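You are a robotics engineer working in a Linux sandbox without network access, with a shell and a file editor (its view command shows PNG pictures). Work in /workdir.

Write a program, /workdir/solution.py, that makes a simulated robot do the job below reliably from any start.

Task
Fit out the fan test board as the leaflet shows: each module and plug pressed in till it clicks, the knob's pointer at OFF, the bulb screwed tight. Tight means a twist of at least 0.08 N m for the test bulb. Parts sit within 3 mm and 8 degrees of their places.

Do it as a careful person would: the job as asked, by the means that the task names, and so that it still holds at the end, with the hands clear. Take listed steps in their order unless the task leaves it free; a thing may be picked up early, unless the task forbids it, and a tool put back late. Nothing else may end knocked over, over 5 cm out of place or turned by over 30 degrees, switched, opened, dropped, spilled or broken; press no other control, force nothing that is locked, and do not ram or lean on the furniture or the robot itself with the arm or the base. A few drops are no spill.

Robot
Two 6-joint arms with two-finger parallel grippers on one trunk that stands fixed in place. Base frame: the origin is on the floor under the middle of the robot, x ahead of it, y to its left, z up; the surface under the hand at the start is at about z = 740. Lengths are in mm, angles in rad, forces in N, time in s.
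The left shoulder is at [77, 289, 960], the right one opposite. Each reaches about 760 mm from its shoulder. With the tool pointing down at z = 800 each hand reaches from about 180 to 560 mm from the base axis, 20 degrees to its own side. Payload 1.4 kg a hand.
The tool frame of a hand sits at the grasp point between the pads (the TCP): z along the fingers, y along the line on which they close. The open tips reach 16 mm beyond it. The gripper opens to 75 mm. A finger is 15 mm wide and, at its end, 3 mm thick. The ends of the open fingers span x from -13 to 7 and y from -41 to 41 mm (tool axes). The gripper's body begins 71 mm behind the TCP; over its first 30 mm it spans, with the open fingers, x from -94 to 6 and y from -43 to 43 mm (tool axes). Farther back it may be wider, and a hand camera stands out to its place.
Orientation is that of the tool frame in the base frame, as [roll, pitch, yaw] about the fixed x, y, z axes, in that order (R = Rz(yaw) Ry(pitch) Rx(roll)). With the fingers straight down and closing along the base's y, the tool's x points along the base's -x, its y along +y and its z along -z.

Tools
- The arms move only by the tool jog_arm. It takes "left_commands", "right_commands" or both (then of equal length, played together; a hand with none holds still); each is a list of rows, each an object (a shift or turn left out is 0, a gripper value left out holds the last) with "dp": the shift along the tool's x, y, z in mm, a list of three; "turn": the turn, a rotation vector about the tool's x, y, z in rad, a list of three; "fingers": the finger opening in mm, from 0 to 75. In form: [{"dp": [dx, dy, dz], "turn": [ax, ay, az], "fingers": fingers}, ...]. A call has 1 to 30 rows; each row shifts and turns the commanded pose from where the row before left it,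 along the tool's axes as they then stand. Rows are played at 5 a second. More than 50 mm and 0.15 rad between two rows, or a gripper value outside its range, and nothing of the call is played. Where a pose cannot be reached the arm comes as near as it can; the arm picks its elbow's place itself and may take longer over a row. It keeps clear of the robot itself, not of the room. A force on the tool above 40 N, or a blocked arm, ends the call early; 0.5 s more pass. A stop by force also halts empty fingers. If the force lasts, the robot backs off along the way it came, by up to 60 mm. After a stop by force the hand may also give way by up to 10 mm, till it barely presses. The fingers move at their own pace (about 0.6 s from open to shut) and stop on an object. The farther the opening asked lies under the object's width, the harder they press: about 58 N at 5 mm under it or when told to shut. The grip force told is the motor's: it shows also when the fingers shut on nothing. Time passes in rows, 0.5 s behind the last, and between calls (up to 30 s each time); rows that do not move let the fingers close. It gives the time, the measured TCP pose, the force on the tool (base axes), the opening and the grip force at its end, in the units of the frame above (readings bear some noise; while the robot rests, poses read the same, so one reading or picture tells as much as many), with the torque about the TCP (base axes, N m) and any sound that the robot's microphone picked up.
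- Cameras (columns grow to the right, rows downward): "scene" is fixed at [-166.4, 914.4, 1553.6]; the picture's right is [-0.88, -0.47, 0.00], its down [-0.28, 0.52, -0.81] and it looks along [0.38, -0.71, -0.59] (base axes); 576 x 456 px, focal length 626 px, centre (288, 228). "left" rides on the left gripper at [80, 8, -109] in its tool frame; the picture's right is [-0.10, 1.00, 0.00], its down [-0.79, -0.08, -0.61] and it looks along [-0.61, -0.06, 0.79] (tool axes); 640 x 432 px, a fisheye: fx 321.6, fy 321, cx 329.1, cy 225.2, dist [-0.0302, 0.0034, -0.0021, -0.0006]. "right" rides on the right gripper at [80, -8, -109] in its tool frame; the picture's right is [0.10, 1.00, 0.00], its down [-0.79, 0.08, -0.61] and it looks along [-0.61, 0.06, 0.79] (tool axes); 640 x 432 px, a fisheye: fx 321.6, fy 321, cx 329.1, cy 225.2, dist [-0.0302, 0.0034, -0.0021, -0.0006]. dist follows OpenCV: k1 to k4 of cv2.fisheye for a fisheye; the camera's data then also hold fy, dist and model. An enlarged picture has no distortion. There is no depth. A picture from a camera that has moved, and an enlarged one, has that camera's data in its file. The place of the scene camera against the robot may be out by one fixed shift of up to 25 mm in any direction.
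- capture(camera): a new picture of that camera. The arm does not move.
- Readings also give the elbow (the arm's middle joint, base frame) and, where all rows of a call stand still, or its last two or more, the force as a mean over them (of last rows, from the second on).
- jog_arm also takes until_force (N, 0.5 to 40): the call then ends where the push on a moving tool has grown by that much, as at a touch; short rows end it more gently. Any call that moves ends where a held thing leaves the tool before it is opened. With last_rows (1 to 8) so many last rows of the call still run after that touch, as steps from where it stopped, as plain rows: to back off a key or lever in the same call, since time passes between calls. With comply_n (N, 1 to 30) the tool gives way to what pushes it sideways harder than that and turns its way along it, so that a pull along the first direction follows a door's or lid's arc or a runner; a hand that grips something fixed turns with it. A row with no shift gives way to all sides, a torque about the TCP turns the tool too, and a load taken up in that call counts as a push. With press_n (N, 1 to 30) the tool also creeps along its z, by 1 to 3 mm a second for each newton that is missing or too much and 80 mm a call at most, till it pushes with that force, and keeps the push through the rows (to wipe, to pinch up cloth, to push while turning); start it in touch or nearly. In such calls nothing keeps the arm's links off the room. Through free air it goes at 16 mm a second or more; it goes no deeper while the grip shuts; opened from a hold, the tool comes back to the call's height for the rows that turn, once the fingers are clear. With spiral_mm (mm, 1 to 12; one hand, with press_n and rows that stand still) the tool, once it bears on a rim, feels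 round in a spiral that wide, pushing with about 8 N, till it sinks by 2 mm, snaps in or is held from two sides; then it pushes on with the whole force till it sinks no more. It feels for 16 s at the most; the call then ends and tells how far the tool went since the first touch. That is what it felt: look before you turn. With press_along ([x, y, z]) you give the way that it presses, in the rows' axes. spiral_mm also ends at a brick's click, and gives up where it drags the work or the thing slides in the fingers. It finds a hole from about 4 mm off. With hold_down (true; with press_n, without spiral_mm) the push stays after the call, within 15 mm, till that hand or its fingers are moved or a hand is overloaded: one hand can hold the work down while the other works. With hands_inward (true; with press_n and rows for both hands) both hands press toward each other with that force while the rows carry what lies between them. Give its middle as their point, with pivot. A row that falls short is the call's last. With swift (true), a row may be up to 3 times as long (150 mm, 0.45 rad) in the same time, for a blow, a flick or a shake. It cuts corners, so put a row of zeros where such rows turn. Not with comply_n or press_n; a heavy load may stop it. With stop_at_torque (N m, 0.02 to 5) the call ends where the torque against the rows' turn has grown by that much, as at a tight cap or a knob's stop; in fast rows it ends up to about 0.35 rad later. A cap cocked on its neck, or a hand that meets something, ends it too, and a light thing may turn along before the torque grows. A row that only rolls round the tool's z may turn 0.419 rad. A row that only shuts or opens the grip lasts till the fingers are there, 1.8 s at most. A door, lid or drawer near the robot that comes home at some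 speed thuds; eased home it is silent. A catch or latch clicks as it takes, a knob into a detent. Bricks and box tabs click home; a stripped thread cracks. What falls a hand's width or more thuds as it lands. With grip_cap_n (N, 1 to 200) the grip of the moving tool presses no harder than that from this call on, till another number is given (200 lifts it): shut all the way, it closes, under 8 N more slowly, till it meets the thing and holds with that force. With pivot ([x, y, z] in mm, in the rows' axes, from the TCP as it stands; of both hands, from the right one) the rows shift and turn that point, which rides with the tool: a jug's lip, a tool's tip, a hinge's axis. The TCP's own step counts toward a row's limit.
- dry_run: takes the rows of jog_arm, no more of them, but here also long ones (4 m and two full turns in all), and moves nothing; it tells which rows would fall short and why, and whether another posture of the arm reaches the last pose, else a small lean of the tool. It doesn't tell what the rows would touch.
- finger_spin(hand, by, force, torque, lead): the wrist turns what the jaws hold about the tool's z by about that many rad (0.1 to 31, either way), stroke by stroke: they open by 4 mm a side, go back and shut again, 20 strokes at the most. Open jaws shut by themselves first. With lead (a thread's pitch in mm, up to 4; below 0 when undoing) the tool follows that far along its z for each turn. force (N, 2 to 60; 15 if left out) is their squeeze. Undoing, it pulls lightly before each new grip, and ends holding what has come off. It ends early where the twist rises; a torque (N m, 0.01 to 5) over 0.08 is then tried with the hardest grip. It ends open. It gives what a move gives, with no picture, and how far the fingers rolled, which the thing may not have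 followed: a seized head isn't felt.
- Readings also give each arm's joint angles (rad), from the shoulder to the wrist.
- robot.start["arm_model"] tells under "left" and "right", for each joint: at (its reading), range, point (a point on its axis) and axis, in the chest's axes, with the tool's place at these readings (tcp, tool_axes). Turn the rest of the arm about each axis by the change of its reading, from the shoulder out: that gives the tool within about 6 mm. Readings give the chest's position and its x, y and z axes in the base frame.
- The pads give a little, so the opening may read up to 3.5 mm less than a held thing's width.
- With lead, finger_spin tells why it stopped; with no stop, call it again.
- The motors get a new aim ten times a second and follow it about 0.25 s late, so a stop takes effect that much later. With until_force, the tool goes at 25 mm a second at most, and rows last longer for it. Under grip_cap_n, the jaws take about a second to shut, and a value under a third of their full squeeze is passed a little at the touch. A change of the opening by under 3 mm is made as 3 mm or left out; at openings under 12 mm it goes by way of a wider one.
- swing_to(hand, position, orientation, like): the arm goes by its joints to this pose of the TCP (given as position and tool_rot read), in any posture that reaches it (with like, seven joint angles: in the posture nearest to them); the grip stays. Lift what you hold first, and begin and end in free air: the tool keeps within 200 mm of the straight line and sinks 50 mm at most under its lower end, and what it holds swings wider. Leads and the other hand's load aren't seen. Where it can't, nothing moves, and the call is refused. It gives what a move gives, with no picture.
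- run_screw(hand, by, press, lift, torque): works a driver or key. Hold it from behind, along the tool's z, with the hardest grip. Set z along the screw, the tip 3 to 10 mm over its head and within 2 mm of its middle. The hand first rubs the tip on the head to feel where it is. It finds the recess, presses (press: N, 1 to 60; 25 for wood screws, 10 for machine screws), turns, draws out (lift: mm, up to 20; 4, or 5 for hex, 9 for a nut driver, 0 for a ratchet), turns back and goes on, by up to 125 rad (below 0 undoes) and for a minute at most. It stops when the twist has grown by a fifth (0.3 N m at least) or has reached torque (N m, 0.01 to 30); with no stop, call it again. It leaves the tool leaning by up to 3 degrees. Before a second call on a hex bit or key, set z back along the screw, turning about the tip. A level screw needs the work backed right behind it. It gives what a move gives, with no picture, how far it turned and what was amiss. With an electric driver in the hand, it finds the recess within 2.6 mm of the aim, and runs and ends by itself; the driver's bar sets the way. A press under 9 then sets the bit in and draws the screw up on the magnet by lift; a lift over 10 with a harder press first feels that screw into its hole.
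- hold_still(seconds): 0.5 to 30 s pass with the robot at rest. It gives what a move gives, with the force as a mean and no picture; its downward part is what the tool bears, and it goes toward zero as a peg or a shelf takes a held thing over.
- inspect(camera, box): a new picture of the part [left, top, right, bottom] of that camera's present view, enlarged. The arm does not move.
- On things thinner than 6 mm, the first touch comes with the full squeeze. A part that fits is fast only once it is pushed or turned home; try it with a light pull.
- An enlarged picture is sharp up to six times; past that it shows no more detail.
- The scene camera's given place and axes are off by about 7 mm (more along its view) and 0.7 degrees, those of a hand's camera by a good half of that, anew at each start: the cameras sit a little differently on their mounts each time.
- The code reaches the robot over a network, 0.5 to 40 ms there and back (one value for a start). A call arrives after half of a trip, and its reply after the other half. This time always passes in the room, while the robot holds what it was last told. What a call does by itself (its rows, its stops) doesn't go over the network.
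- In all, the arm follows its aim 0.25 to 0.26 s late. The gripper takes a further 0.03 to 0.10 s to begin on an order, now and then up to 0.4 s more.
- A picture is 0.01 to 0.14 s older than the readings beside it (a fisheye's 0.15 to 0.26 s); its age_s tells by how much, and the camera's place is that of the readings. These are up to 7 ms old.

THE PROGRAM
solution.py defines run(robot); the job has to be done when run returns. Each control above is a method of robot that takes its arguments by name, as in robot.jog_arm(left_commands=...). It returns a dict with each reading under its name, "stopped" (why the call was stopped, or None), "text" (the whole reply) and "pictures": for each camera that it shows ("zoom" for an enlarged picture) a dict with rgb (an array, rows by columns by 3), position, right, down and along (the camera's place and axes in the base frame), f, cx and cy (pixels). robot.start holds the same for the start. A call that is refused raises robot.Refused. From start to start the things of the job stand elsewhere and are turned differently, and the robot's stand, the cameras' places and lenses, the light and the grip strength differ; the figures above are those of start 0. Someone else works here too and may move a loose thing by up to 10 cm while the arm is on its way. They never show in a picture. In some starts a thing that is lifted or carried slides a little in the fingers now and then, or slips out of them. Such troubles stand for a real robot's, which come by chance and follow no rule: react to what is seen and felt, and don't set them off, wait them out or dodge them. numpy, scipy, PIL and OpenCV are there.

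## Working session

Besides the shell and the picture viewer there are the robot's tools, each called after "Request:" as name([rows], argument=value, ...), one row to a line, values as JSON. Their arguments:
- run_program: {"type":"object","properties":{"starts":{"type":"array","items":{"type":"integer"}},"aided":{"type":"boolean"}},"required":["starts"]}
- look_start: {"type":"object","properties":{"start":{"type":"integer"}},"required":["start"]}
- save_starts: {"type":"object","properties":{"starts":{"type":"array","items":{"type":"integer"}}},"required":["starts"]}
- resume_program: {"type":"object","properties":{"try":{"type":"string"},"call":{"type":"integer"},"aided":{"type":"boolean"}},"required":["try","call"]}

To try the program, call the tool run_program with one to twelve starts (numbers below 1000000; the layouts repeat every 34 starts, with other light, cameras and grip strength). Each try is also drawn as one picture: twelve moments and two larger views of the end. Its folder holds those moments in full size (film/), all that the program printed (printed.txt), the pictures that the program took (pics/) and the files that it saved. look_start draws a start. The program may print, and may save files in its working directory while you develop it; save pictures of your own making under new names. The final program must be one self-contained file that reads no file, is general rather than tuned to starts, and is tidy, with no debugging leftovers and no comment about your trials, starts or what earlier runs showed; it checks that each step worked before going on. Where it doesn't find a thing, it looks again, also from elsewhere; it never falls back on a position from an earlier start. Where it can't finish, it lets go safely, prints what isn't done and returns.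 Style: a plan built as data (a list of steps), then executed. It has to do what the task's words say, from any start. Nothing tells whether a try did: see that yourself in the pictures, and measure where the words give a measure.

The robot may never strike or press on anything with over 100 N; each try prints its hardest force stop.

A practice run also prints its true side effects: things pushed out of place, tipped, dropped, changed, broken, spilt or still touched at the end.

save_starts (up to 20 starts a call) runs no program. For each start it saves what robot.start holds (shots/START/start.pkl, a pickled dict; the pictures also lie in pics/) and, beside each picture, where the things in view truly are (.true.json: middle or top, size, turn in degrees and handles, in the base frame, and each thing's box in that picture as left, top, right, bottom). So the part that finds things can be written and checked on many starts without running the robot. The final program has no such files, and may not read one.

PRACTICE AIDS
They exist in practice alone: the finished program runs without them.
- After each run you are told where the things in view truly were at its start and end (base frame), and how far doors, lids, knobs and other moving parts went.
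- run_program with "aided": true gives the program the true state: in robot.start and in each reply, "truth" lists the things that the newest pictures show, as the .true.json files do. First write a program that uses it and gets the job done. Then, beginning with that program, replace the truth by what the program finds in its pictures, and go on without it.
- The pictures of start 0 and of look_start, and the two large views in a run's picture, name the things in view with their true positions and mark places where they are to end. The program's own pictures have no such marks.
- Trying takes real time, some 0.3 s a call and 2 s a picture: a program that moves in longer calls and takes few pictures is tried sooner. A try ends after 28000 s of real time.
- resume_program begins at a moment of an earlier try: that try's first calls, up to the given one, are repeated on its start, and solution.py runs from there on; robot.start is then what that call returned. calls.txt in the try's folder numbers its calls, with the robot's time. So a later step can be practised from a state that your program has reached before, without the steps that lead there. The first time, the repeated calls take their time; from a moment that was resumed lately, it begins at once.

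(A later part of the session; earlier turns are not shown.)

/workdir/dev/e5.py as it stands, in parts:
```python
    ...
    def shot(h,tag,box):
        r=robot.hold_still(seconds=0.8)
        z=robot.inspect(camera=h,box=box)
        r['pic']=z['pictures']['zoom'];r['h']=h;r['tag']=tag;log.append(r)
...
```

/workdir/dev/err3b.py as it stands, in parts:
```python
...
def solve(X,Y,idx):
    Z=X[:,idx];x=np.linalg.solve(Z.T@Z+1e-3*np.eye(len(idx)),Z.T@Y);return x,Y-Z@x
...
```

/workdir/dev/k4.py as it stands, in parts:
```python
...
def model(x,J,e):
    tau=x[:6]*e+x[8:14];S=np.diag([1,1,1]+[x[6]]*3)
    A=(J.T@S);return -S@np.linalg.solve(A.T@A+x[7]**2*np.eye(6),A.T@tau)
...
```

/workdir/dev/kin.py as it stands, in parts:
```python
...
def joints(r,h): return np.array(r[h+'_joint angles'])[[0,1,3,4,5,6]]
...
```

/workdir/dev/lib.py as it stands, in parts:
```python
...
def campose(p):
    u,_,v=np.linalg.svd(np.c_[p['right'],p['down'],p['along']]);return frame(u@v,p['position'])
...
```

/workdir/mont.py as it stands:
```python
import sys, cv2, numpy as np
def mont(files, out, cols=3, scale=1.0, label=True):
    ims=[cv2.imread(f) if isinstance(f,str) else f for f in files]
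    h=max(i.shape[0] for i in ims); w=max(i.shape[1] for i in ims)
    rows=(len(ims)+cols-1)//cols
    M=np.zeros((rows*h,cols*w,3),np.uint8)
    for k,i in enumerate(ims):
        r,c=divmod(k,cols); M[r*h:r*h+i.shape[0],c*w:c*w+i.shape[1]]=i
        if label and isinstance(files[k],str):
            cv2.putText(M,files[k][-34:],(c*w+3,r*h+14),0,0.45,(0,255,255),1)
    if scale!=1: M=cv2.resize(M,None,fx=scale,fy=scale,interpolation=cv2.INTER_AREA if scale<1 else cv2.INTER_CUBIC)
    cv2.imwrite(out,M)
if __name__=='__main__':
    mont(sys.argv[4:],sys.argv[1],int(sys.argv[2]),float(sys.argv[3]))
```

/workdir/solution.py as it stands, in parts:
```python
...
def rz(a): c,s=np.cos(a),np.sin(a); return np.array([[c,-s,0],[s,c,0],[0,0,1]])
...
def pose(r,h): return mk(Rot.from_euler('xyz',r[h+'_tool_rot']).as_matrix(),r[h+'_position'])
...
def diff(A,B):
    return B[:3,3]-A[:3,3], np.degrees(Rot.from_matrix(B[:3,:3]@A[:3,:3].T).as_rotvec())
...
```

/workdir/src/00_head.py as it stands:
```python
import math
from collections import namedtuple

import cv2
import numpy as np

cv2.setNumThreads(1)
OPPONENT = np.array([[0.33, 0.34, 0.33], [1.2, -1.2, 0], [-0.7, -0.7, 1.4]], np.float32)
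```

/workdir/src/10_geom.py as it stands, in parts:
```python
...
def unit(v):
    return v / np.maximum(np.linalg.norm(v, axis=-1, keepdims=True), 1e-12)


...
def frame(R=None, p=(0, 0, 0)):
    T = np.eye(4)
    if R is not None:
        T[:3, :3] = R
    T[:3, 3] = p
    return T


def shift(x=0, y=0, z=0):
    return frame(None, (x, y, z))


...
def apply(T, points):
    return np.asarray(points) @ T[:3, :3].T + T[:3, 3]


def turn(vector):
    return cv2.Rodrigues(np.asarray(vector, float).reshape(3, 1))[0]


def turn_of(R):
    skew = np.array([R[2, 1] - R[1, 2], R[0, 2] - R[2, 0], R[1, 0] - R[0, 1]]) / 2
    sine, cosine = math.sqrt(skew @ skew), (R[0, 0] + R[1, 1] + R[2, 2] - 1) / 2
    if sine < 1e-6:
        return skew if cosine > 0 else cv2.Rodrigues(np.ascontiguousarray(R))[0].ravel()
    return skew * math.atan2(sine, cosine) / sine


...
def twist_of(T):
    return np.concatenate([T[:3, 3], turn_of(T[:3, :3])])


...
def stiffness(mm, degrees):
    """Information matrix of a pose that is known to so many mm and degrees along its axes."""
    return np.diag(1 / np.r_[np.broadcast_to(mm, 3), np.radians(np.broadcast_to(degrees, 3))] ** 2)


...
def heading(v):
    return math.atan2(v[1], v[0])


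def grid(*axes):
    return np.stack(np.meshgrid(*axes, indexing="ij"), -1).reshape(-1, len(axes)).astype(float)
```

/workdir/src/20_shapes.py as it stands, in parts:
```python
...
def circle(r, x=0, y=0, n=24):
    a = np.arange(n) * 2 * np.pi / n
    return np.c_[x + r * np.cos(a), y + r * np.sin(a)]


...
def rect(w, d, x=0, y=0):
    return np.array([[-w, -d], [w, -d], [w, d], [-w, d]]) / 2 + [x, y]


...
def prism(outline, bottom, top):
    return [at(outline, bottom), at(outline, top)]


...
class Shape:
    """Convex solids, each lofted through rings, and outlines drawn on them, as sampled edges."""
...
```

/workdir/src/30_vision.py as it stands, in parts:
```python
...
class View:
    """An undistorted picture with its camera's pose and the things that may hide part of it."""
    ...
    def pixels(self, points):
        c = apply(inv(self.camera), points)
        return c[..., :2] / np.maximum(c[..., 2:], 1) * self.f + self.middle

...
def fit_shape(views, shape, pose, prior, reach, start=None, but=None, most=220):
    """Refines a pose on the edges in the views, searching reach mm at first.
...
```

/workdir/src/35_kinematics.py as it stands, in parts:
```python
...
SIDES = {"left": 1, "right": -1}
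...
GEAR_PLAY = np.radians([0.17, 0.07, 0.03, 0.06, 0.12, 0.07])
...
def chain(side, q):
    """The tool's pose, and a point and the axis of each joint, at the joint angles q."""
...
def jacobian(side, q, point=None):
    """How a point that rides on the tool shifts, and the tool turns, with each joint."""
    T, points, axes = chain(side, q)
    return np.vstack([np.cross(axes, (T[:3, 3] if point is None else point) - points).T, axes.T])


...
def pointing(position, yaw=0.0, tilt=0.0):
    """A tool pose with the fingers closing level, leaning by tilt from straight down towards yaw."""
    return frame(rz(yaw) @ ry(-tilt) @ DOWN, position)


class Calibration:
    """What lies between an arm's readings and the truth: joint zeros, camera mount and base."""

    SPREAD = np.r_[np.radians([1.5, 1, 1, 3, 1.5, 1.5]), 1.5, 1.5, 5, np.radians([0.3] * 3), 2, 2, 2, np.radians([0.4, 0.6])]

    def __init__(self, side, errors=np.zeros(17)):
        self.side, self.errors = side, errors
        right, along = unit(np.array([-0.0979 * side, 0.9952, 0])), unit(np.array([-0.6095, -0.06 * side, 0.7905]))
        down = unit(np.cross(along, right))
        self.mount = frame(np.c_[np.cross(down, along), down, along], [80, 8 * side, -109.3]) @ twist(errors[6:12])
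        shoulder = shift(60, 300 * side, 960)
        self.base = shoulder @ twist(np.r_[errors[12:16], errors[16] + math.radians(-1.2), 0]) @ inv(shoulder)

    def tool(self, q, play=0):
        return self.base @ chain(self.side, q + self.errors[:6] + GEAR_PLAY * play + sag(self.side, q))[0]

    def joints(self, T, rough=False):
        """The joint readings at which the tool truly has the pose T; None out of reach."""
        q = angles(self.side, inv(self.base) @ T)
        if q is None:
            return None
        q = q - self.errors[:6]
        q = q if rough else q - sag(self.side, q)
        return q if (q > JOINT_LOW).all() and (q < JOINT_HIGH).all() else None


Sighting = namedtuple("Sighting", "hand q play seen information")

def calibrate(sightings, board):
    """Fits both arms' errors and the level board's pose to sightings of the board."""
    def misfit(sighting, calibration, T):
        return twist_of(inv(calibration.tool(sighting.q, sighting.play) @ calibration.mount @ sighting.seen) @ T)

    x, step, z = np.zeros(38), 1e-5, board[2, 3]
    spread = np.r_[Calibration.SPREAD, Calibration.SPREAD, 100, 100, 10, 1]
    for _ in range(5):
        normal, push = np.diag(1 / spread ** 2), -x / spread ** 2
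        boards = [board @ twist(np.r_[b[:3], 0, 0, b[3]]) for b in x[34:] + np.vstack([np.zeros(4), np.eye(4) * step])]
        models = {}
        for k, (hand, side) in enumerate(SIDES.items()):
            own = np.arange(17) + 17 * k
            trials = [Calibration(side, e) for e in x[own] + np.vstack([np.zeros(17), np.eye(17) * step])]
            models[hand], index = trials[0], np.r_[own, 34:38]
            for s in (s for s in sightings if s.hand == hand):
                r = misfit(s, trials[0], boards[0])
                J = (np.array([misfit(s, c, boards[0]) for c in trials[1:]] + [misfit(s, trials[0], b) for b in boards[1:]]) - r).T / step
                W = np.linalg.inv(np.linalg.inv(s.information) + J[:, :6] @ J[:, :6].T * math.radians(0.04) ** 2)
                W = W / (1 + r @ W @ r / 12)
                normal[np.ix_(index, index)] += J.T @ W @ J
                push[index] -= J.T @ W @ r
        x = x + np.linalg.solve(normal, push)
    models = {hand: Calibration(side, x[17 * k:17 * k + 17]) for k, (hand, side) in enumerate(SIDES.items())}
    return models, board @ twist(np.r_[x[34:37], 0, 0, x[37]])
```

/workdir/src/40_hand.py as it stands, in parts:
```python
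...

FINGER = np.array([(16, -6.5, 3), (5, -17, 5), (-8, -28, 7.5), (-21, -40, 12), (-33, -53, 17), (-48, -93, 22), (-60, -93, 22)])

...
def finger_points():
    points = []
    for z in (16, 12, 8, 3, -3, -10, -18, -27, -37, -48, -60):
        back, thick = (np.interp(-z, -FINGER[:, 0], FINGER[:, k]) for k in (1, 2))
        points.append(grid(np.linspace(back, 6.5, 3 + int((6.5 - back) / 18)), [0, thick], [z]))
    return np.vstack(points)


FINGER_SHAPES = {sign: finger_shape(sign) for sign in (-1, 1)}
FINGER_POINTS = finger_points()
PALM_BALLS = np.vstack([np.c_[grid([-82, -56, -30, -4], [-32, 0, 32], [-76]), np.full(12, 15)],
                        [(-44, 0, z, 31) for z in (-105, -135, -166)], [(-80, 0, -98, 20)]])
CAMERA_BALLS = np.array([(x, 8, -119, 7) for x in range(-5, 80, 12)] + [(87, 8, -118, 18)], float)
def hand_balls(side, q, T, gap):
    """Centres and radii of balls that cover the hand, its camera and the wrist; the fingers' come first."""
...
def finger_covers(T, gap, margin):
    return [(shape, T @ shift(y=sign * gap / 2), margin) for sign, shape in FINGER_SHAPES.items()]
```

View /workdir/tmp/m.png

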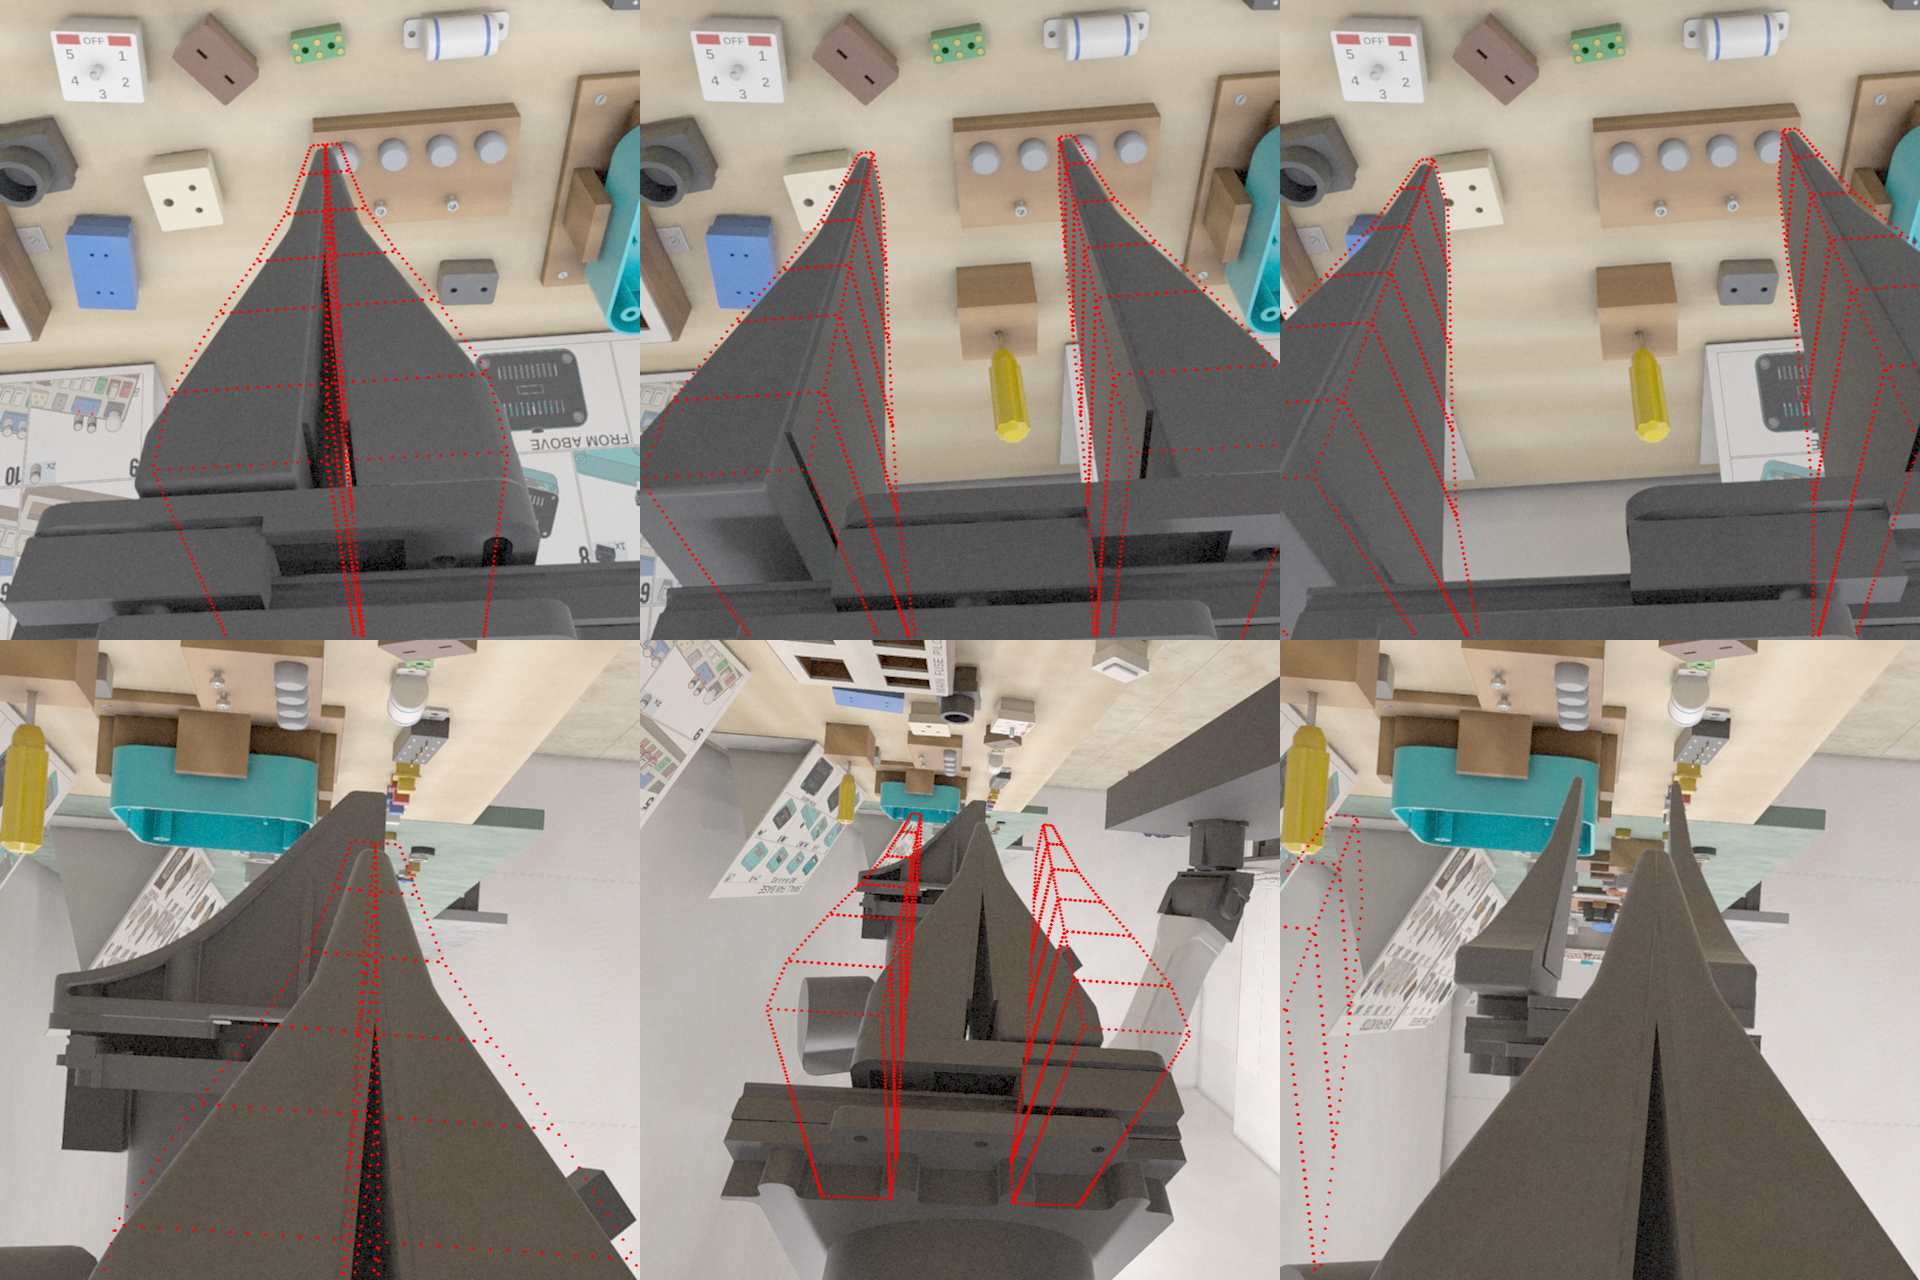

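```bash
cd /workdir; sed -n 1,24p runs/007_start0/calls.txt | cut -c1-200; python3 - <<'E'
import sys; sys.path.insert(0,'dev')
from lib import *
import kin
L=pickle.load(open('runs/004_start0/log.pkl','rb'))
for a,b in list(zip(L,L[1:]))[:10]: print(round(b['time_s']-a['time_s'],2),abs(kin.joints(a,a['h'])-kin.joints(b,a['h'])).max().round(2),np.linalg.norm(np.array(a['left_position'])-b['left_position']).round())
print(L[3]['text'][:900])
s=pickle.load(open('shots/3/start.pkl','rb'));print({k:v for k,v in s['pictures']['left'].items() if k!='rgb'})
E
```

```text
1 1.2 s jog_arm
2 2.5 s swing_to
3 3.9 s swing_to
4 5.3 s hold_still
5 5.3 s inspect
6 7.2 s swing_to
7 8.5 s hold_still
8 8.6 s inspect
9 10.4 s swing_to
10 11.8 s hold_still
11 11.8 s inspect
12 13.2 s swing_to
13 14.5 s hold_still
14 14.6 s inspect
15 15.8 s swing_to
16 17.1 s hold_still
17 17.2 s inspect
18 18.6 s swing_to
19 19.9 s hold_still
20 19.9 s inspect
21 21.2 s swing_to
22 22.5 s hold_still
23 22.6 s inspect
24 23.9 s swing_to
2.8 1.86 55.0
2.3 0.42 46.0
2.3 0.48 78.0
2.7 1.5 224.0
2.8 1.05 169.0
3.0 1.33 259.0
2.7 1.46 73.0
2.6 0.75 154.0
2.8 1.93 133.0
2.8 0.89 205.0
time_s: 12.4
left_position: [467.4, 12.7, 923.7]
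left_tool_rot: [-2.88, 0.099, -2.594]
left_wrist_force: [-8.8, 4.9, -2.2]
left_mean force: [-8.82, 4.63, -1.86]
left_torque: [-0.03, 0.1, 0.06]
left_grip_width: 0.0
left_finger_force: 43.8
left_joint angles: [0.524, 0.749, 0.0, 1.04, 1.077, 1.531, 1.063]
left_elbow: [233.0, 199.8, 1153.0]
right_position: [256.3, -381.9, 999.5]
right_tool_rot: [-3.136, 0.014, 3.131]
right_wrist_force: [4.3, -1.0, 2.6]
right_mean force: [3.38, -0.74, 1.85]
right_torque: [0.03, -0.01, -0.04]
right_grip_width: 0.0
right_finger_force: 44.3
right_joint angles: [-0.33, -0.082, 0.0, 1.824, 1.384, 1.571, -0.319]
right_elbow: [58.8, -300.2, 1223.1]
chest position: [-0.1, -0.0, 960.1]
chest axes: [[1.0, 0.0, 0.0], [0.0, 1.0, 0.0], [0.0, 0.0, 1.0]]
{'position': array([ 235.5,  114.3, 1076.9]), 'right': array([ 0.11,  0.99, -0.01]), 'down': array([ 0.79, -0.08,  0.61]), 'along': array([ 0.61, -0.08, -0.79]), 'f': 321.6, 'cx': 329.1, 'cy': 225.2, 'fy': 321.0, 'dist': array([-0.03,  0.  , -0.  , -0.  ]), 'model': 'fisheye', 'age_s': 0.21}
```

```bash
cd /workdir; python3 - <<'E'
import sys; sys.path.insert(0,'dev')
from lib import *
s=pickle.load(open('shots/3/start.pkl','rb'));p=s['pictures']['scene'];C=campose(p)
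im=cv2.resize((255*(p['rgb'][...,::-1]/255.)**.6).astype(np.uint8),None,fx=2,fy=2,interpolation=cv2.INTER_CUBIC)
v=View(p,C)
S=Shape([prism(rect(230,760,25,0),853,893)],spacing=8)
for u in (v.pixels(S.points)+.5)*2: cv2.circle(im,tuple(int(a) for a in u),1,(0,0,255),-1)
for u in (v.pixels(np.array([[60,300,893],[60,-300,893],[60,300,960],[0,0,893]]))+.5)*2: cv2.circle(im,tuple(int(a) for a in u),4,(0,255,0),-1)
cv2.imwrite('tmp/m.png',im)
for uv in ((242,393),(437,137),(535,155),(243,418)):
    d=C[:3,:3]@np.r_[(np.array(uv)-v.middle)/v.f,1];print(uv,C[:3,3]+d*(893-C[2,3])/d[2])
E
```

```text
(242, 393) [ 164.6  -244.88  893.  ]
(437, 137) [ 734.63 -233.73  893.  ]
(535, 155) [ 817.32 -393.33  893.  ]
(243, 418) [ 136.45 -270.75  893.  ]
```

View /workdir/tmp/m.png

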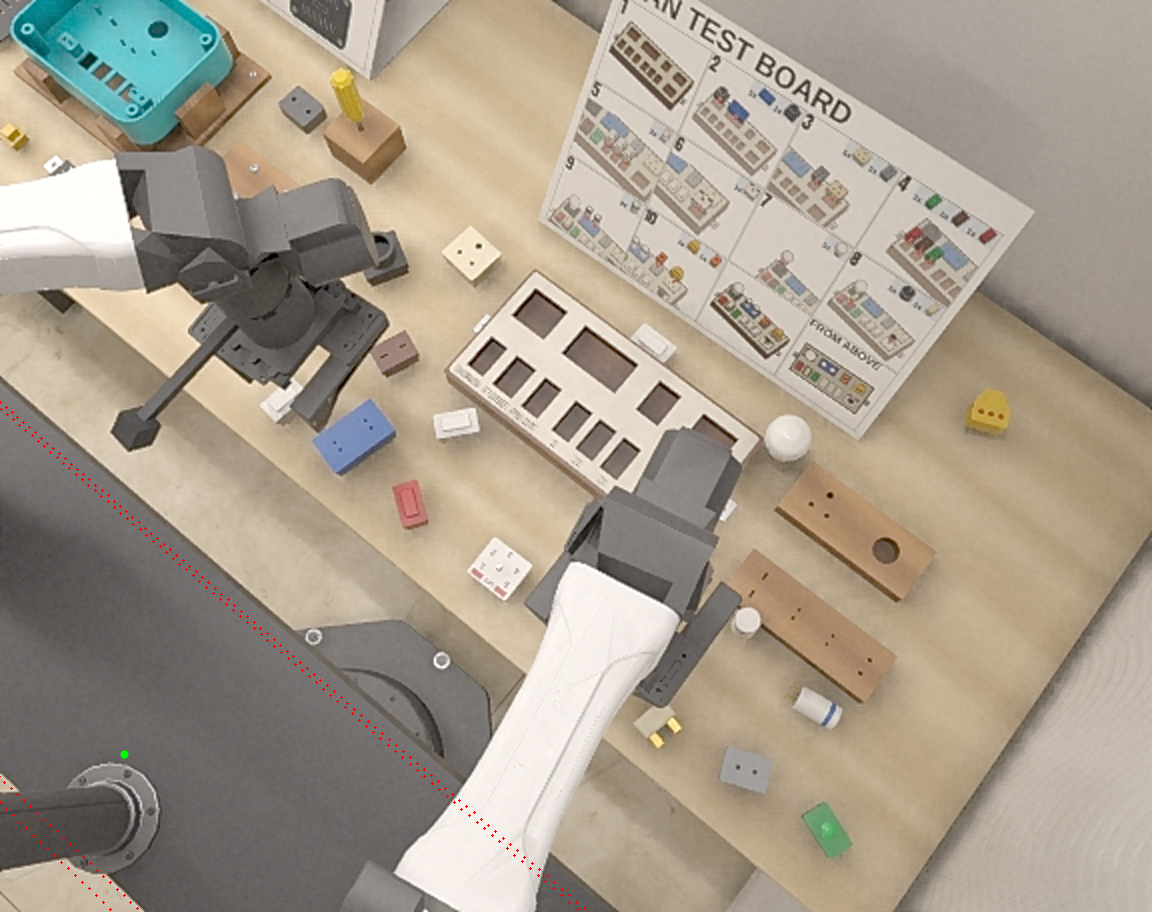

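```bash
cd /workdir; python3 - <<'E'
s=open('src/00_head.py').read()
s=s.replace("import numpy as np\n","import numpy as np\nfrom scipy.spatial.transform import Rotation\n")
open('src/00_head.py','w').write(s)
s=open('src/40_hand.py').read()
s=s.replace("FINGER = np.array([(16, -6.5, 3), (5, -17, 5), (-8, -28, 7.5), (-21, -40, 12), (-33, -53, 17), (-48, -93, 22), (-60, -93, 22)])",
"FINGER = np.array([(16, -6.5, 2.8), (5, -17, 4.6), (-5, -26, 6.8), (-21, -41, 12), (-33, -53, 17), (-48, -93, 23), (-60, -93, 23)])")
s=s.replace("""    return [(shape, T @ shift(y=sign * gap / 2), margin) for sign, shape in FINGER_SHAPES.items()]""",
"""    return [(PALM, T, margin)] + [(shape, T @ shift(y=sign * gap / 2), margin) for sign, shape in FINGER_SHAPES.items()]""")
s=s.replace("FINGER_POINTS = finger_points()\n","FINGER_POINTS = finger_points()\nPALM = Shape([prism(rect(101, 110, -44, 0), -90, -52)], spacing=50)\n")
open('src/40_hand.py','w').write(s)
s=open('src/35_kinematics.py').read()
s=s.replace("np.radians([0.3] * 3), 2, 2, 2, np.radians([0.4, 0.6])]","np.radians([0.3] * 3), 3, 3, 5, np.radians([0.4, 0.5])]")
s=s.replace("""    x, step, z = np.zeros(38), 1e-5, board[2, 3]
    spread = np.r_[Calibration.SPREAD, Calibration.SPREAD, 100, 100, 10, 1]""","""    x, step = np.zeros(38), 1e-5
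    spread = np.r_[Calibration.SPREAD, Calibration.SPREAD, 100, 100, 1e-3, 1]""")
s=s.replace("""Sighting = namedtuple""","""Sighting = namedtuple""")
open('src/35_kinematics.py','w').write(s)
E
cat > src/50_arm.py <<'E'
# ---------------------------------------------------------------- moving an arm

JOINT_DRAG = np.radians([0.27, 1.15, 0.85, 1.05, 1.0, 0.82])
JOINT_STICK = np.radians([0.5, 1.7, 1.05, 1.25, 1.1, 0.88])
JOINT_DROOP = np.radians([0, 0.2, 0, 0, 0, 0])
JOINT_LAG = np.array([0.06, 0.06, 0.06, 0.15, 0.15, 0.15])
JOINT_SPRING = np.array([80, 80, 80, 10, 10, 10]) * 1000.0
ROW_TIME = 0.2


class Trouble(Exception):
    """A step didn't go as it should."""


Shot = namedtuple("Shot", "picture hand q play gap")


class Arm:
    """One arm with its hand and camera. Poses are true ones, joint angles are as they read."""

    def __init__(self, robot, hand):
        self.robot, self.hand, self.side = robot, hand, SIDES[hand]
        self.model = Calibration(self.side)
        self.lens = robot.start["pictures"][hand]
        self.q = self.command = self.read(robot.start)
        self.play, self.reluctance = np.zeros(6), np.zeros((2, 6))
        self.gap, self.reply = robot.start[hand + "_grip_width"], robot.start

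    def read(self, reply):
        """The joint angles that agree best with the joint and the tool readings."""
        q = np.delete(np.array(reply[self.hand + "_joint angles"], float), 2)
        T, R = chain(self.side, q)[0], Rotation.from_euler("xyz", reply[self.hand + "_tool_rot"]).as_matrix()
        weights = np.array([3.3] * 3 + [1100] * 3)
        off = np.r_[reply[self.hand + "_position"] - T[:3, 3], turn_of(R @ T[:3, :3].T)] * weights
        J = jacobian(self.side, q) * weights[:, None]
        return q + np.linalg.solve(J.T @ J + np.eye(6) * 1700 ** 2, J.T @ off)

    def note(self, reply, commands=()):
        """Takes in a reply, and follows the gears' play through the commands that led to it."""
        q = self.read(reply)
        for command in commands:
            dragged = np.clip(self.q, command - JOINT_STICK * 1.5, command + JOINT_STICK * 1.5)
            self.q, self.play = dragged, np.clip(self.play - (dragged - self.q) / GEAR_PLAY, -1, 1)
        self.q, self.play = q, np.clip(self.play - (q - self.q) / GEAR_PLAY, -1, 1)
        self.gap, self.reply = reply[self.hand + "_grip_width"], reply
        return reply

    @property
    def tool(self):
        return self.model.tool(self.q, self.play)

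    def reach(self, T):
        q = self.model.joints(T)
        if q is None:
            raise Trouble("out of reach")
        return q

    def send(self, commands, fingers=None, **options):
        """Plays joint commands, a row each, until one call is stopped."""
        for start in range(0, len(commands), 30):
            batch = commands[start:start + 30]
            poses = [chain(self.side, q)[0] for q in [self.command, *batch]]
            steps = [twist_of(inv(a) @ b) for a, b in zip(poses, poses[1:])]
            rows = [{"dp": step[:3].tolist(), "turn": step[3:].tolist()} for step in steps]
            if fingers is not None:
                rows[0]["fingers"] = float(fingers)
            self.note(self.robot.jog_arm(**{self.hand + "_commands": rows}, **options), batch)
            self.command = self.q if self.reply["stopped"] else batch[-1]
            if self.reply["stopped"]:
                raise Trouble(f"the {self.hand} arm was stopped: {self.reply['stopped']}")

    def lead_to(self, command):
        """Commands that lead from the present one to another in rows that are short enough."""
        step = twist_of(inv(chain(self.side, self.command)[0]) @ chain(self.side, command)[0])
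        count = 1 + int(max(np.linalg.norm(step[:3]) / 40, np.linalg.norm(step[3:]) / 0.12))
        return list(np.linspace(self.command, command, count + 1)[1:])

    def swing(self, q, fingers=None):
        """Goes quickly to q by the joints, through free air, and comes to rest."""
        aim = q + np.sign(q - self.q) * JOINT_DRAG - JOINT_DROOP
        T = chain(self.side, aim)[0]
        self.note(self.robot.swing_to(hand=self.hand, position=T[:3, 3].tolist(), like=np.insert(aim, 2, 0).tolist(),
                                      orientation=Rotation.from_matrix(T[:3, :3]).as_euler("xyz").tolist()))
        self.command = aim
        if self.reply["stopped"]:
            self.command = self.q
            raise Trouble(f"the {self.hand} arm was stopped: {self.reply['stopped']}")
        self.send([aim, aim], fingers)

    def glide(self, goal, speed=70.0, fingers=None):
        """Moves the tool straight to the pose goal, leading the joints by their friction and lag."""
        start = self.tool
        rise, spin = goal[:3, 3] - start[:3, 3], turn_of(goal[:3, :3] @ start[:3, :3].T)
        count = 2 + int(1.4 * max(np.linalg.norm(rise), np.linalg.norm(spin) * 260) / (speed * ROW_TIME))
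        t = np.linspace(0, 1, count + 1)
        path = np.array([self.reach(frame(turn(spin * s) @ start[:3, :3], start[:3, 3] + rise * s))
                         for s in 0.25 * t + 0.75 * t * t * (3 - 2 * t)])
        rate = np.diff(path, axis=0) / ROW_TIME
        ahead = np.tanh(rate * count * ROW_TIME / math.radians(0.25))
        commands = path[1:] + ahead * JOINT_DRAG - JOINT_DROOP
        commands[:-1] += (rate[:-1] + rate[1:]) / 2 * JOINT_LAG
        self.send([*self.lead_to(commands[0]), *commands[1:], commands[-1], path[-1] - JOINT_DROOP], fingers)

    def nudge(self, step):
        """Turns the joints by small angles against their friction, and learns how hard each one sticks."""
        way, size = np.sign(step) * (abs(step) > math.radians(0.04)), abs(step)
        index = (way > 0).astype(int), np.arange(6)
        sticking = JOINT_DRAG + (JOINT_STICK - JOINT_DRAG) * np.exp(-size / math.radians(1)) + self.reluctance[index]
        before = self.q
        kick = before + way * (size + sticking) - JOINT_DROOP
        self.send(self.lead_to(kick) + [kick, kick, before + step - JOINT_DROOP])
        short = np.clip(size - way * (self.q - before), -0.006, 0.006)
        self.reluctance[index] = np.clip(self.reluctance[index] + 0.45 * short * abs(way), -0.01, 0.012)

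    def settle(self, goal, held=np.eye(4), mm=(0.7, 0.7, 1.2), degrees=(1, 1, 0.8), tries=6):
        """Nudges the arm till the frame held, given in the tool's, is at goal within mm and degrees along the base's axes."""
        weights = 1 / np.r_[mm, np.radians(degrees)]
        for attempt in range(tries + 1):
            now = self.tool @ held
            off = np.r_[goal[:3, 3] - now[:3, 3], turn_of(goal[:3, :3] @ now[:3, :3].T)] * weights
            if abs(off).max() < 1 or attempt == tries:
                return abs(off).max()
            J = jacobian(self.side, self.q + self.model.errors[:6], apply(inv(self.model.base), now[:3, 3])) * weights[:, None]
            for joints in ([3, 4, 5], [0, 3, 4, 5], [1, 3, 4, 5], [2, 3, 4, 5], [0, 1, 3, 4, 5], range(6)):
                step = np.zeros(6)
                step[joints] = np.linalg.solve(J[:, joints].T @ J[:, joints] + np.eye(len(joints)) * 30 ** 2, J[:, joints].T @ off)
                if abs(off - J @ step).max() < 0.7:
                    break
            self.nudge(step + np.sign(step) * GEAR_PLAY * (1 + np.sign(step) * self.play) * (abs(step) > math.radians(0.03)))

    def grip(self, opening):
        self.send([self.command], opening)

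    def shoot(self, points):
        """An enlarged picture that takes in the points, as far as the camera sees them."""
        c = apply(inv(self.tool @ self.model.mount), points)
        aside = np.minimum(np.arctan2(np.hypot(c[:, 0], c[:, 1]), c[:, 2]), 0.8)
        uv = unit(c[:, :2]) * (aside * self.lens["f"])[:, None] + [self.lens["cx"], self.lens["cy"]]
        size = np.array(self.lens["rgb"].shape[1::-1])
        low = np.clip(uv.min(0), 0, size - 40)
        box = np.r_[low, np.clip(uv.max(0), low + 40, size)].round().astype(int)
        picture = self.robot.inspect(camera=self.hand, box=box.tolist())["pictures"]["zoom"]
        return Shot(picture, self.hand, self.q, self.play, self.gap)

    def view(self, shot, covers=()):
        T = self.model.tool(shot.q, shot.play)
        return View(shot.picture, T @ self.model.mount, [*finger_covers(T, shot.gap, 1.0), *covers])


E
cat > dev/t_survey.py <<'E'
import pickle,time
SIGHT = unit(np.array([-0.3, 0, 0.95]))

def sight_pose(arm, target, yaw, tilt, distance):
    R = pointing([0, 0, 0], yaw, tilt)[:3, :3]
    return frame(R, target - R @ (SIGHT * distance + arm.model.mount[:3, 3]))

def ortho(view, low, high, z, step):
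    X, Y = np.meshgrid(np.arange(low[0], high[0], step), np.arange(low[1], high[1], step), indexing="ij")
    uv = view.pixels(np.stack([X, Y, np.full_like(X, z)], -1)).astype(np.float32)
    return cv2.remap(view.rgb, uv, None, cv2.INTER_LINEAR)

def find_board(view):
    low, step = np.array([250, -350]), 2.5
    top = ortho(view, low, (850, 400), PLATE, step).min(2).astype(np.float32)
    best = (-1, None)
    for yaw, scale in grid(np.radians(np.arange(-114, -65, 4)), [0.92, 1, 1.08]):
        template = np.zeros((96, 144), np.float32)
        for outline, value in [(PLATE_OUTLINE, 1)] + [(rect(w - 3.6, 40.4, x, y), 0) for x, y, w in WINDOWS]:
            uv = (outline @ rz(yaw)[:2, :2].T * scale / step + [48, 72])[:, ::-1]
            cv2.fillConvexPoly(template, (uv * 8).round().astype(np.int32), value, shift=3)
        match = cv2.matchTemplate(top, template - cv2.GaussianBlur(template, (0, 0), 8), cv2.TM_CCORR)
        _, value, _, (u, v) = cv2.minMaxLoc(match)
        if value > best[0]:
            best = value, frame(rz(yaw), [*(low + step * np.array([v + 48, u + 72])), PLATE])
    return best[1]

def fit_board(view, guess, reach):
    fits = [fit_shape([view], BOARD, guess @ shift(*d), stiffness(25, 5), 12) for d in grid([-reach, 0, reach], [-reach, 0, reach])]
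    return fit_shape([view], BOARD, max(fits, key=lambda f: f.score).pose, stiffness(25, 5), 2, most=600)

def safe(arm, T, board, floor=870):
    q = arm.model.joints(T, True)
    if q is None or q[2] < 0.65: return False
    p, r = hand_balls(arm.side, q, T, 0)
    b = apply(inv(board), p)
    return (p[:, 2] - r).min() > floor and (b[:, 1] + r - 0.25 * (p[:, 2] - TABLE)).max() < 110 and np.maximum(p[:, 0] - 142 - r, p[:, 2] - 893 - r).min() > 25 and (p[:,1]-r).min()>-540

def park(arm): arm.swing(arm.reach(pointing([260, 350 * arm.side, 1000], 0, 0.1)), 0)

def prepare(robot,log,count=9):
    arms = {h: Arm(robot, h) for h in SIDES}
    def shoot(arm,pts,tag):
        s=arm.shoot(pts);log['shots'].append(dict(hand=s.hand,q=s.q,play=s.play,gap=s.gap,tag=tag,f=s.picture['f'],cx=s.picture['cx'],cy=s.picture['cy']));return s
    park(arms['right']);arm=arms['left']
    arm.swing(arm.reach(pointing([380, 110, 1020], -0.25, 0.45)), 0)
    v=arm.view(shoot(arm,grid([330,720],[-220,280],[PLATE]),'first'))
    f=fit_board(v,find_board(v),8);board=frame(rz(heading(f.pose[:3,0])),[*f.pose[:2,3],PLATE]);print('board',f.score,board[:3,3].round())
    sightings=[]
    for h in ('left','right'):
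        arm=arms[h];cands=[];guess=f.pose if h=='left' else board
        for yaw,tilt,d,X in grid(np.radians(np.arange(-150,151,15)),np.radians([-30,-15,0,15,30,45]),[270,340],[0,70]):
            T=sight_pose(arm,apply(board,[-X*arm.side,0,0]),yaw,tilt,d)
            if safe(arm,T,board): cands.append(arm.model.joints(T,True))
        cands=np.array(cands);w=np.array([2,1.5,1,1.3,1.5,.8]);chosen=[np.argmin(abs(cands-cands.mean(0))@w)]
        while len(chosen)<count: chosen.append(np.argmax(np.linalg.norm((cands[:,None]-cands[chosen])*w,axis=2).min(1)))
        todo=[cands[k] for k in chosen]
        while todo:
            q=todo.pop(int(np.argmin([abs(c-arm.q).max() for c in todo])));arm.swing(q)
            s=shoot(arm,apply(board,at(PLATE_OUTLINE*1.05,0)),'cal');v=arm.view(s);g=fit_board(v,guess,18)
            if g.score>.55: sightings.append(Sighting(h,s.q,s.play,inv(v.camera)@g.pose,g.information));guess=g.pose
            else: print('poor',h,g.score,g.shown)
        if h=='left': park(arm)
    models,board=calibrate(sightings,board)
    for h in arms: arms[h].model=models[h]
    R=np.array([twist_of(inv(board)@models[s.hand].tool(s.q,s.play)@models[s.hand].mount@s.seen) for s in sightings])
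    print(len(sightings),'rms',R.std(0)[:3].round(2),np.degrees(R.std(0)[3:]).round(2),board[:3,3].round(1),np.degrees(heading(board[:3,0])).round(1))
    log['errors']={h:models[h].errors for h in models};log['board']=board
    return arms,board,shoot

def survey(arms,board,shoot):
    x0=board[0,3]
    for h,ys in (('right',(-20,-230,-440)),('left',(-60,130,320))):
        arm=arms[h];snake=[(x,y) for k,y in enumerate(ys) for x in (x0-165,x0+10,x0+190)[::1-2*(k%2)]]
        for x,y in snake:
            t=np.array([x,y,TABLE+15]);radial=heading(t-[60,300*arm.side,0]);best=None
            for dy,tilt,d in grid(np.radians([0,-25,25]),np.radians(np.arange(-20,50,5)),[320,360,400]):
                T=sight_pose(arm,t,radial+dy,tilt,d);c=abs(tilt+.2)+.3*abs(dy)+abs(d-360)/500
                if (best is None or c<best[0]) and safe(arm,T,board,890): best=c,T
            if best is None: print('no view',h,x,y);continue
            arm.swing(arm.reach(best[1]));shoot(arm,t+at(circle(135),0),'survey')
        park(arm)

def run(robot):
    log={'shots':[]}
    try:
        arms,board,shoot=prepare(robot,log);survey(arms,board,shoot)
        extra(robot,arms,board,log)
    finally:
        pickle.dump(log,open('log.pkl','wb'));print('cpu',time.process_time())
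E
cat > dev/x1.py <<'E'
def extra(robot,arms,board,log):
    rng=np.random.default_rng(1);log['settle']=[]
    for h in arms:
        arm=arms[h]
        for k in range(4):
            for _ in range(100):
                T=pointing(apply(board,[-arm.side*rng.uniform(0,110),rng.uniform(-35,35),110]),rng.uniform(-1.5,1.5),rng.uniform(0,.8))
                if safe(arm,T,board,830) and arm.model.joints(shift(z=-45)@T) is not None: break
            else: continue
            err=lambda G:np.r_[G[:3,3]-arm.tool[:3,3],np.degrees(turn_of(G[:3,:3]@arm.tool[:3,:3].T))]
            arm.swing(arm.reach(T));e=[err(T)]
            G=shift(z=-45)@T;arm.glide(G);e.append(err(G))
            for n in range(5):
                r=arm.settle(G,mm=(.35,.35,1),degrees=(1,1,.5),tries=1);e.append(err(G))
                if r<1: break
            log['settle'].append((h,arm.q,np.array(e)));arm.glide(T)
        park(arm)
E
cat > build.sh <<'E'
#!/bin/sh
cd /workdir; cat src/[0-9]*.py "$@" > solution.py; python3 -m py_compile solution.py
E
chmod +x build.sh; ./build.sh dev/t_survey.py dev/x1.py
```

```text
(no output)
```

Request:
run_program(starts=[3,15])

```text
start 3: the program ran to its end; ended at 185 s after 187 calls; force stops 0; side effects: none; picture: runs/010_start3/film.png
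truly, at the start (base frame, mm): bulb holder middle [511.0, 213.0, 763.0], turned 152.0 degrees; capacitor socket middle [343.0, 100.0, 753.0], turned -13.0 degrees; two-pin socket middle [332.0, -406.0, 753.0], turned -157.0 degrees; three-pin socket middle [573.0, 138.0, 753.0], turned -96.0 degrees; main switch middle [326.0, 8.0, 755.0], turned -34.0 degrees; fuse base middle [437.0, 129.0, 753.0], turned 69.0 degrees; pilot lamp middle [336.0, -496.0, 756.0], turned -20.0 degrees; rocker switch middle [327.0, 181.0, 755.0], turned 84.0 degrees; rocker switch middle [613.0, -77.0, 755.0], turned 179.0 degrees; rocker switch middle [418.0, 26.0, 755.0], turned 50.0 degrees; fan regulator middle [332.0, -105.0, 759.0], turned 92.0 degrees; test bulb middle [609.0, -248.0, 776.0], turned 41.0 degrees; fuse carrier middle [314.0, -318.0, 749.0], turned 78.0 degrees; regulator knob middle [367.0, -248.0, 749.0], turned -149.0 degrees; test capacitor middle [420.0, -421.0, 752.0], turned -162.0 degrees; test capacitor middle [439.0, -325.0, 766.0], turned 68.0 degrees
truly, at the end (base frame, mm): bulb holder middle [511.0, 213.0, 763.0], turned 152.0 degrees; capacitor socket middle [343.0, 100.0, 753.0], turned -13.0 degrees; two-pin socket middle [332.0, -406.0, 753.0], turned -157.0 degrees; three-pin socket middle [573.0, 138.0, 753.0], turned -96.0 degrees; main switch middle [326.0, 8.0, 755.0], turned -34.0 degrees; fuse base middle [437.0, 129.0, 753.0], turned 69.0 degrees; pilot lamp middle [336.0, -496.0, 756.0], turned -20.0 degrees; rocker switch middle [327.0, 181.0, 755.0], turned 84.0 degrees; rocker switch middle [613.0, -77.0, 755.0], turned 179.0 degrees; rocker switch middle [418.0, 26.0, 755.0], turned 50.0 degrees; fan regulator middle [332.0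, -105.0, 759.0], turned 92.0 degrees; test bulb middle [609.0, -248.0, 776.0], turned 41.0 degrees; fuse carrier middle [314.0, -318.0, 749.0], turned 78.0 degrees; regulator knob middle [367.0, -248.0, 749.0], turned -149.0 degrees; test capacitor middle [420.0, -421.0, 752.0], turned -162.0 degrees; test capacitor middle [439.0, -325.0, 766.0], turned 68.0 degrees
board 0.815335226193751 [509. -49. 780.]
18 rms [1.02 0.73 0.42] [0.1  0.07 0.17] [530.5 -86.9 780. ] -91.6
cpu 3.294400969

start 15: the program crashed; ended at 61 s after 80 calls; force stops 0; side effects: none; picture: runs/010_start15/film.png
truly, at the start (base frame, mm): bulb holder middle [475.0, 221.0, 763.0], turned 5.0 degrees; capacitor socket middle [544.0, 327.0, 753.0], turned -149.0 degrees; two-pin socket middle [740.0, -322.0, 753.0], turned 55.0 degrees; three-pin socket middle [599.0, 242.0, 753.0], turned 106.0 degrees; main switch middle [421.0, -196.0, 755.0], turned -26.0 degrees; fuse base middle [375.0, 206.0, 753.0], turned -77.0 degrees; pilot lamp middle [680.0, 16.0, 756.0], turned 80.0 degrees; rocker switch middle [407.0, -99.0, 755.0], turned 137.0 degrees; rocker switch middle [678.0, 165.0, 755.0], turned -29.0 degrees; rocker switch middle [462.0, -288.0, 755.0], turned 102.0 degrees; fan regulator middle [370.0, 108.0, 759.0], turned -70.0 degrees; test bulb middle [729.0, -248.0, 776.0], turned 134.0 degrees; fuse carrier middle [450.0, -18.0, 749.0], turned 172.0 degrees; regulator knob middle [657.0, -413.0, 749.0], turned -41.0 degrees; test capacitor middle [692.0, -127.0, 752.0], turned 120.0 degrees; test capacitor middle [361.0, -81.0, 752.0], turned 148.0 degrees
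truly, at the end (base frame, mm): bulb holder middle [475.0, 221.0, 763.0], turned 5.0 degrees; capacitor socket middle [544.0, 327.0, 753.0], turned -149.0 degrees; two-pin socket middle [740.0, -322.0, 753.0], turned 55.0 degrees; three-pin socket middle [599.0, 242.0, 753.0], turned 106.0 degrees; main switch middle [421.0, -196.0, 755.0], turned -26.0 degrees; fuse base middle [375.0, 206.0, 753.0], turned -77.0 degrees; pilot lamp middle [680.0, 16.0, 756.0], turned 80.0 degrees; rocker switch middle [407.0, -99.0, 755.0], turned 137.0 degrees; rocker switch middle [678.0, 165.0, 755.0], turned -29.0 degrees; rocker switch middle [462.0, -288.0, 755.0], turned 102.0 degrees; fan regulator middle [370.0, 108.0, 759.0], turned -70.0 degrees; test bulb middle [729.0, -248.0, 776.0], turned 134.0 degrees; fuse carrier middle [450.0, -18.0, 749.0], turned 172.0 degrees; regulator knob middle [657.0, -413.0, 749.0], turned -41.0 degrees; test capacitor middle [692.0, -127.0, 752.0], turned 120.0 degrees; test capacitor middle [361.0, -81.0, 752.0], turned 148.0 degrees
board 0.8537120659026967 [581.  30. 780.]
18 rms [1.3  0.98 0.39] [0.1  0.09 0.18] [578.1  28.  780. ] -90.1
cpu 2.824441975
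Traceback (most recent call last):
  File "solution.py", line 793, in run
    arms,board,shoot=prepare(robot,log);survey(arms,board,shoot)
                                        ~~~~~~^^^^^^^^^^^^^^^^^^
  File "solution.py", line 787, in survey
    arm.swing(arm.reach(best[1]));shoot(arm,t+at(circle(135),0),'survey')
    ~~~~~~~~~^^^^^^^^^^^^^^^^^^^^
  File "solution.py", line 644, in swing
    raise Trouble(f"the {self.hand} arm was stopped: {self.reply['stopped']}")
<run_path>.Trouble: the right arm was stopped: stopped (right hand): the arm was blocked; the commanded pose is now the measured one
```

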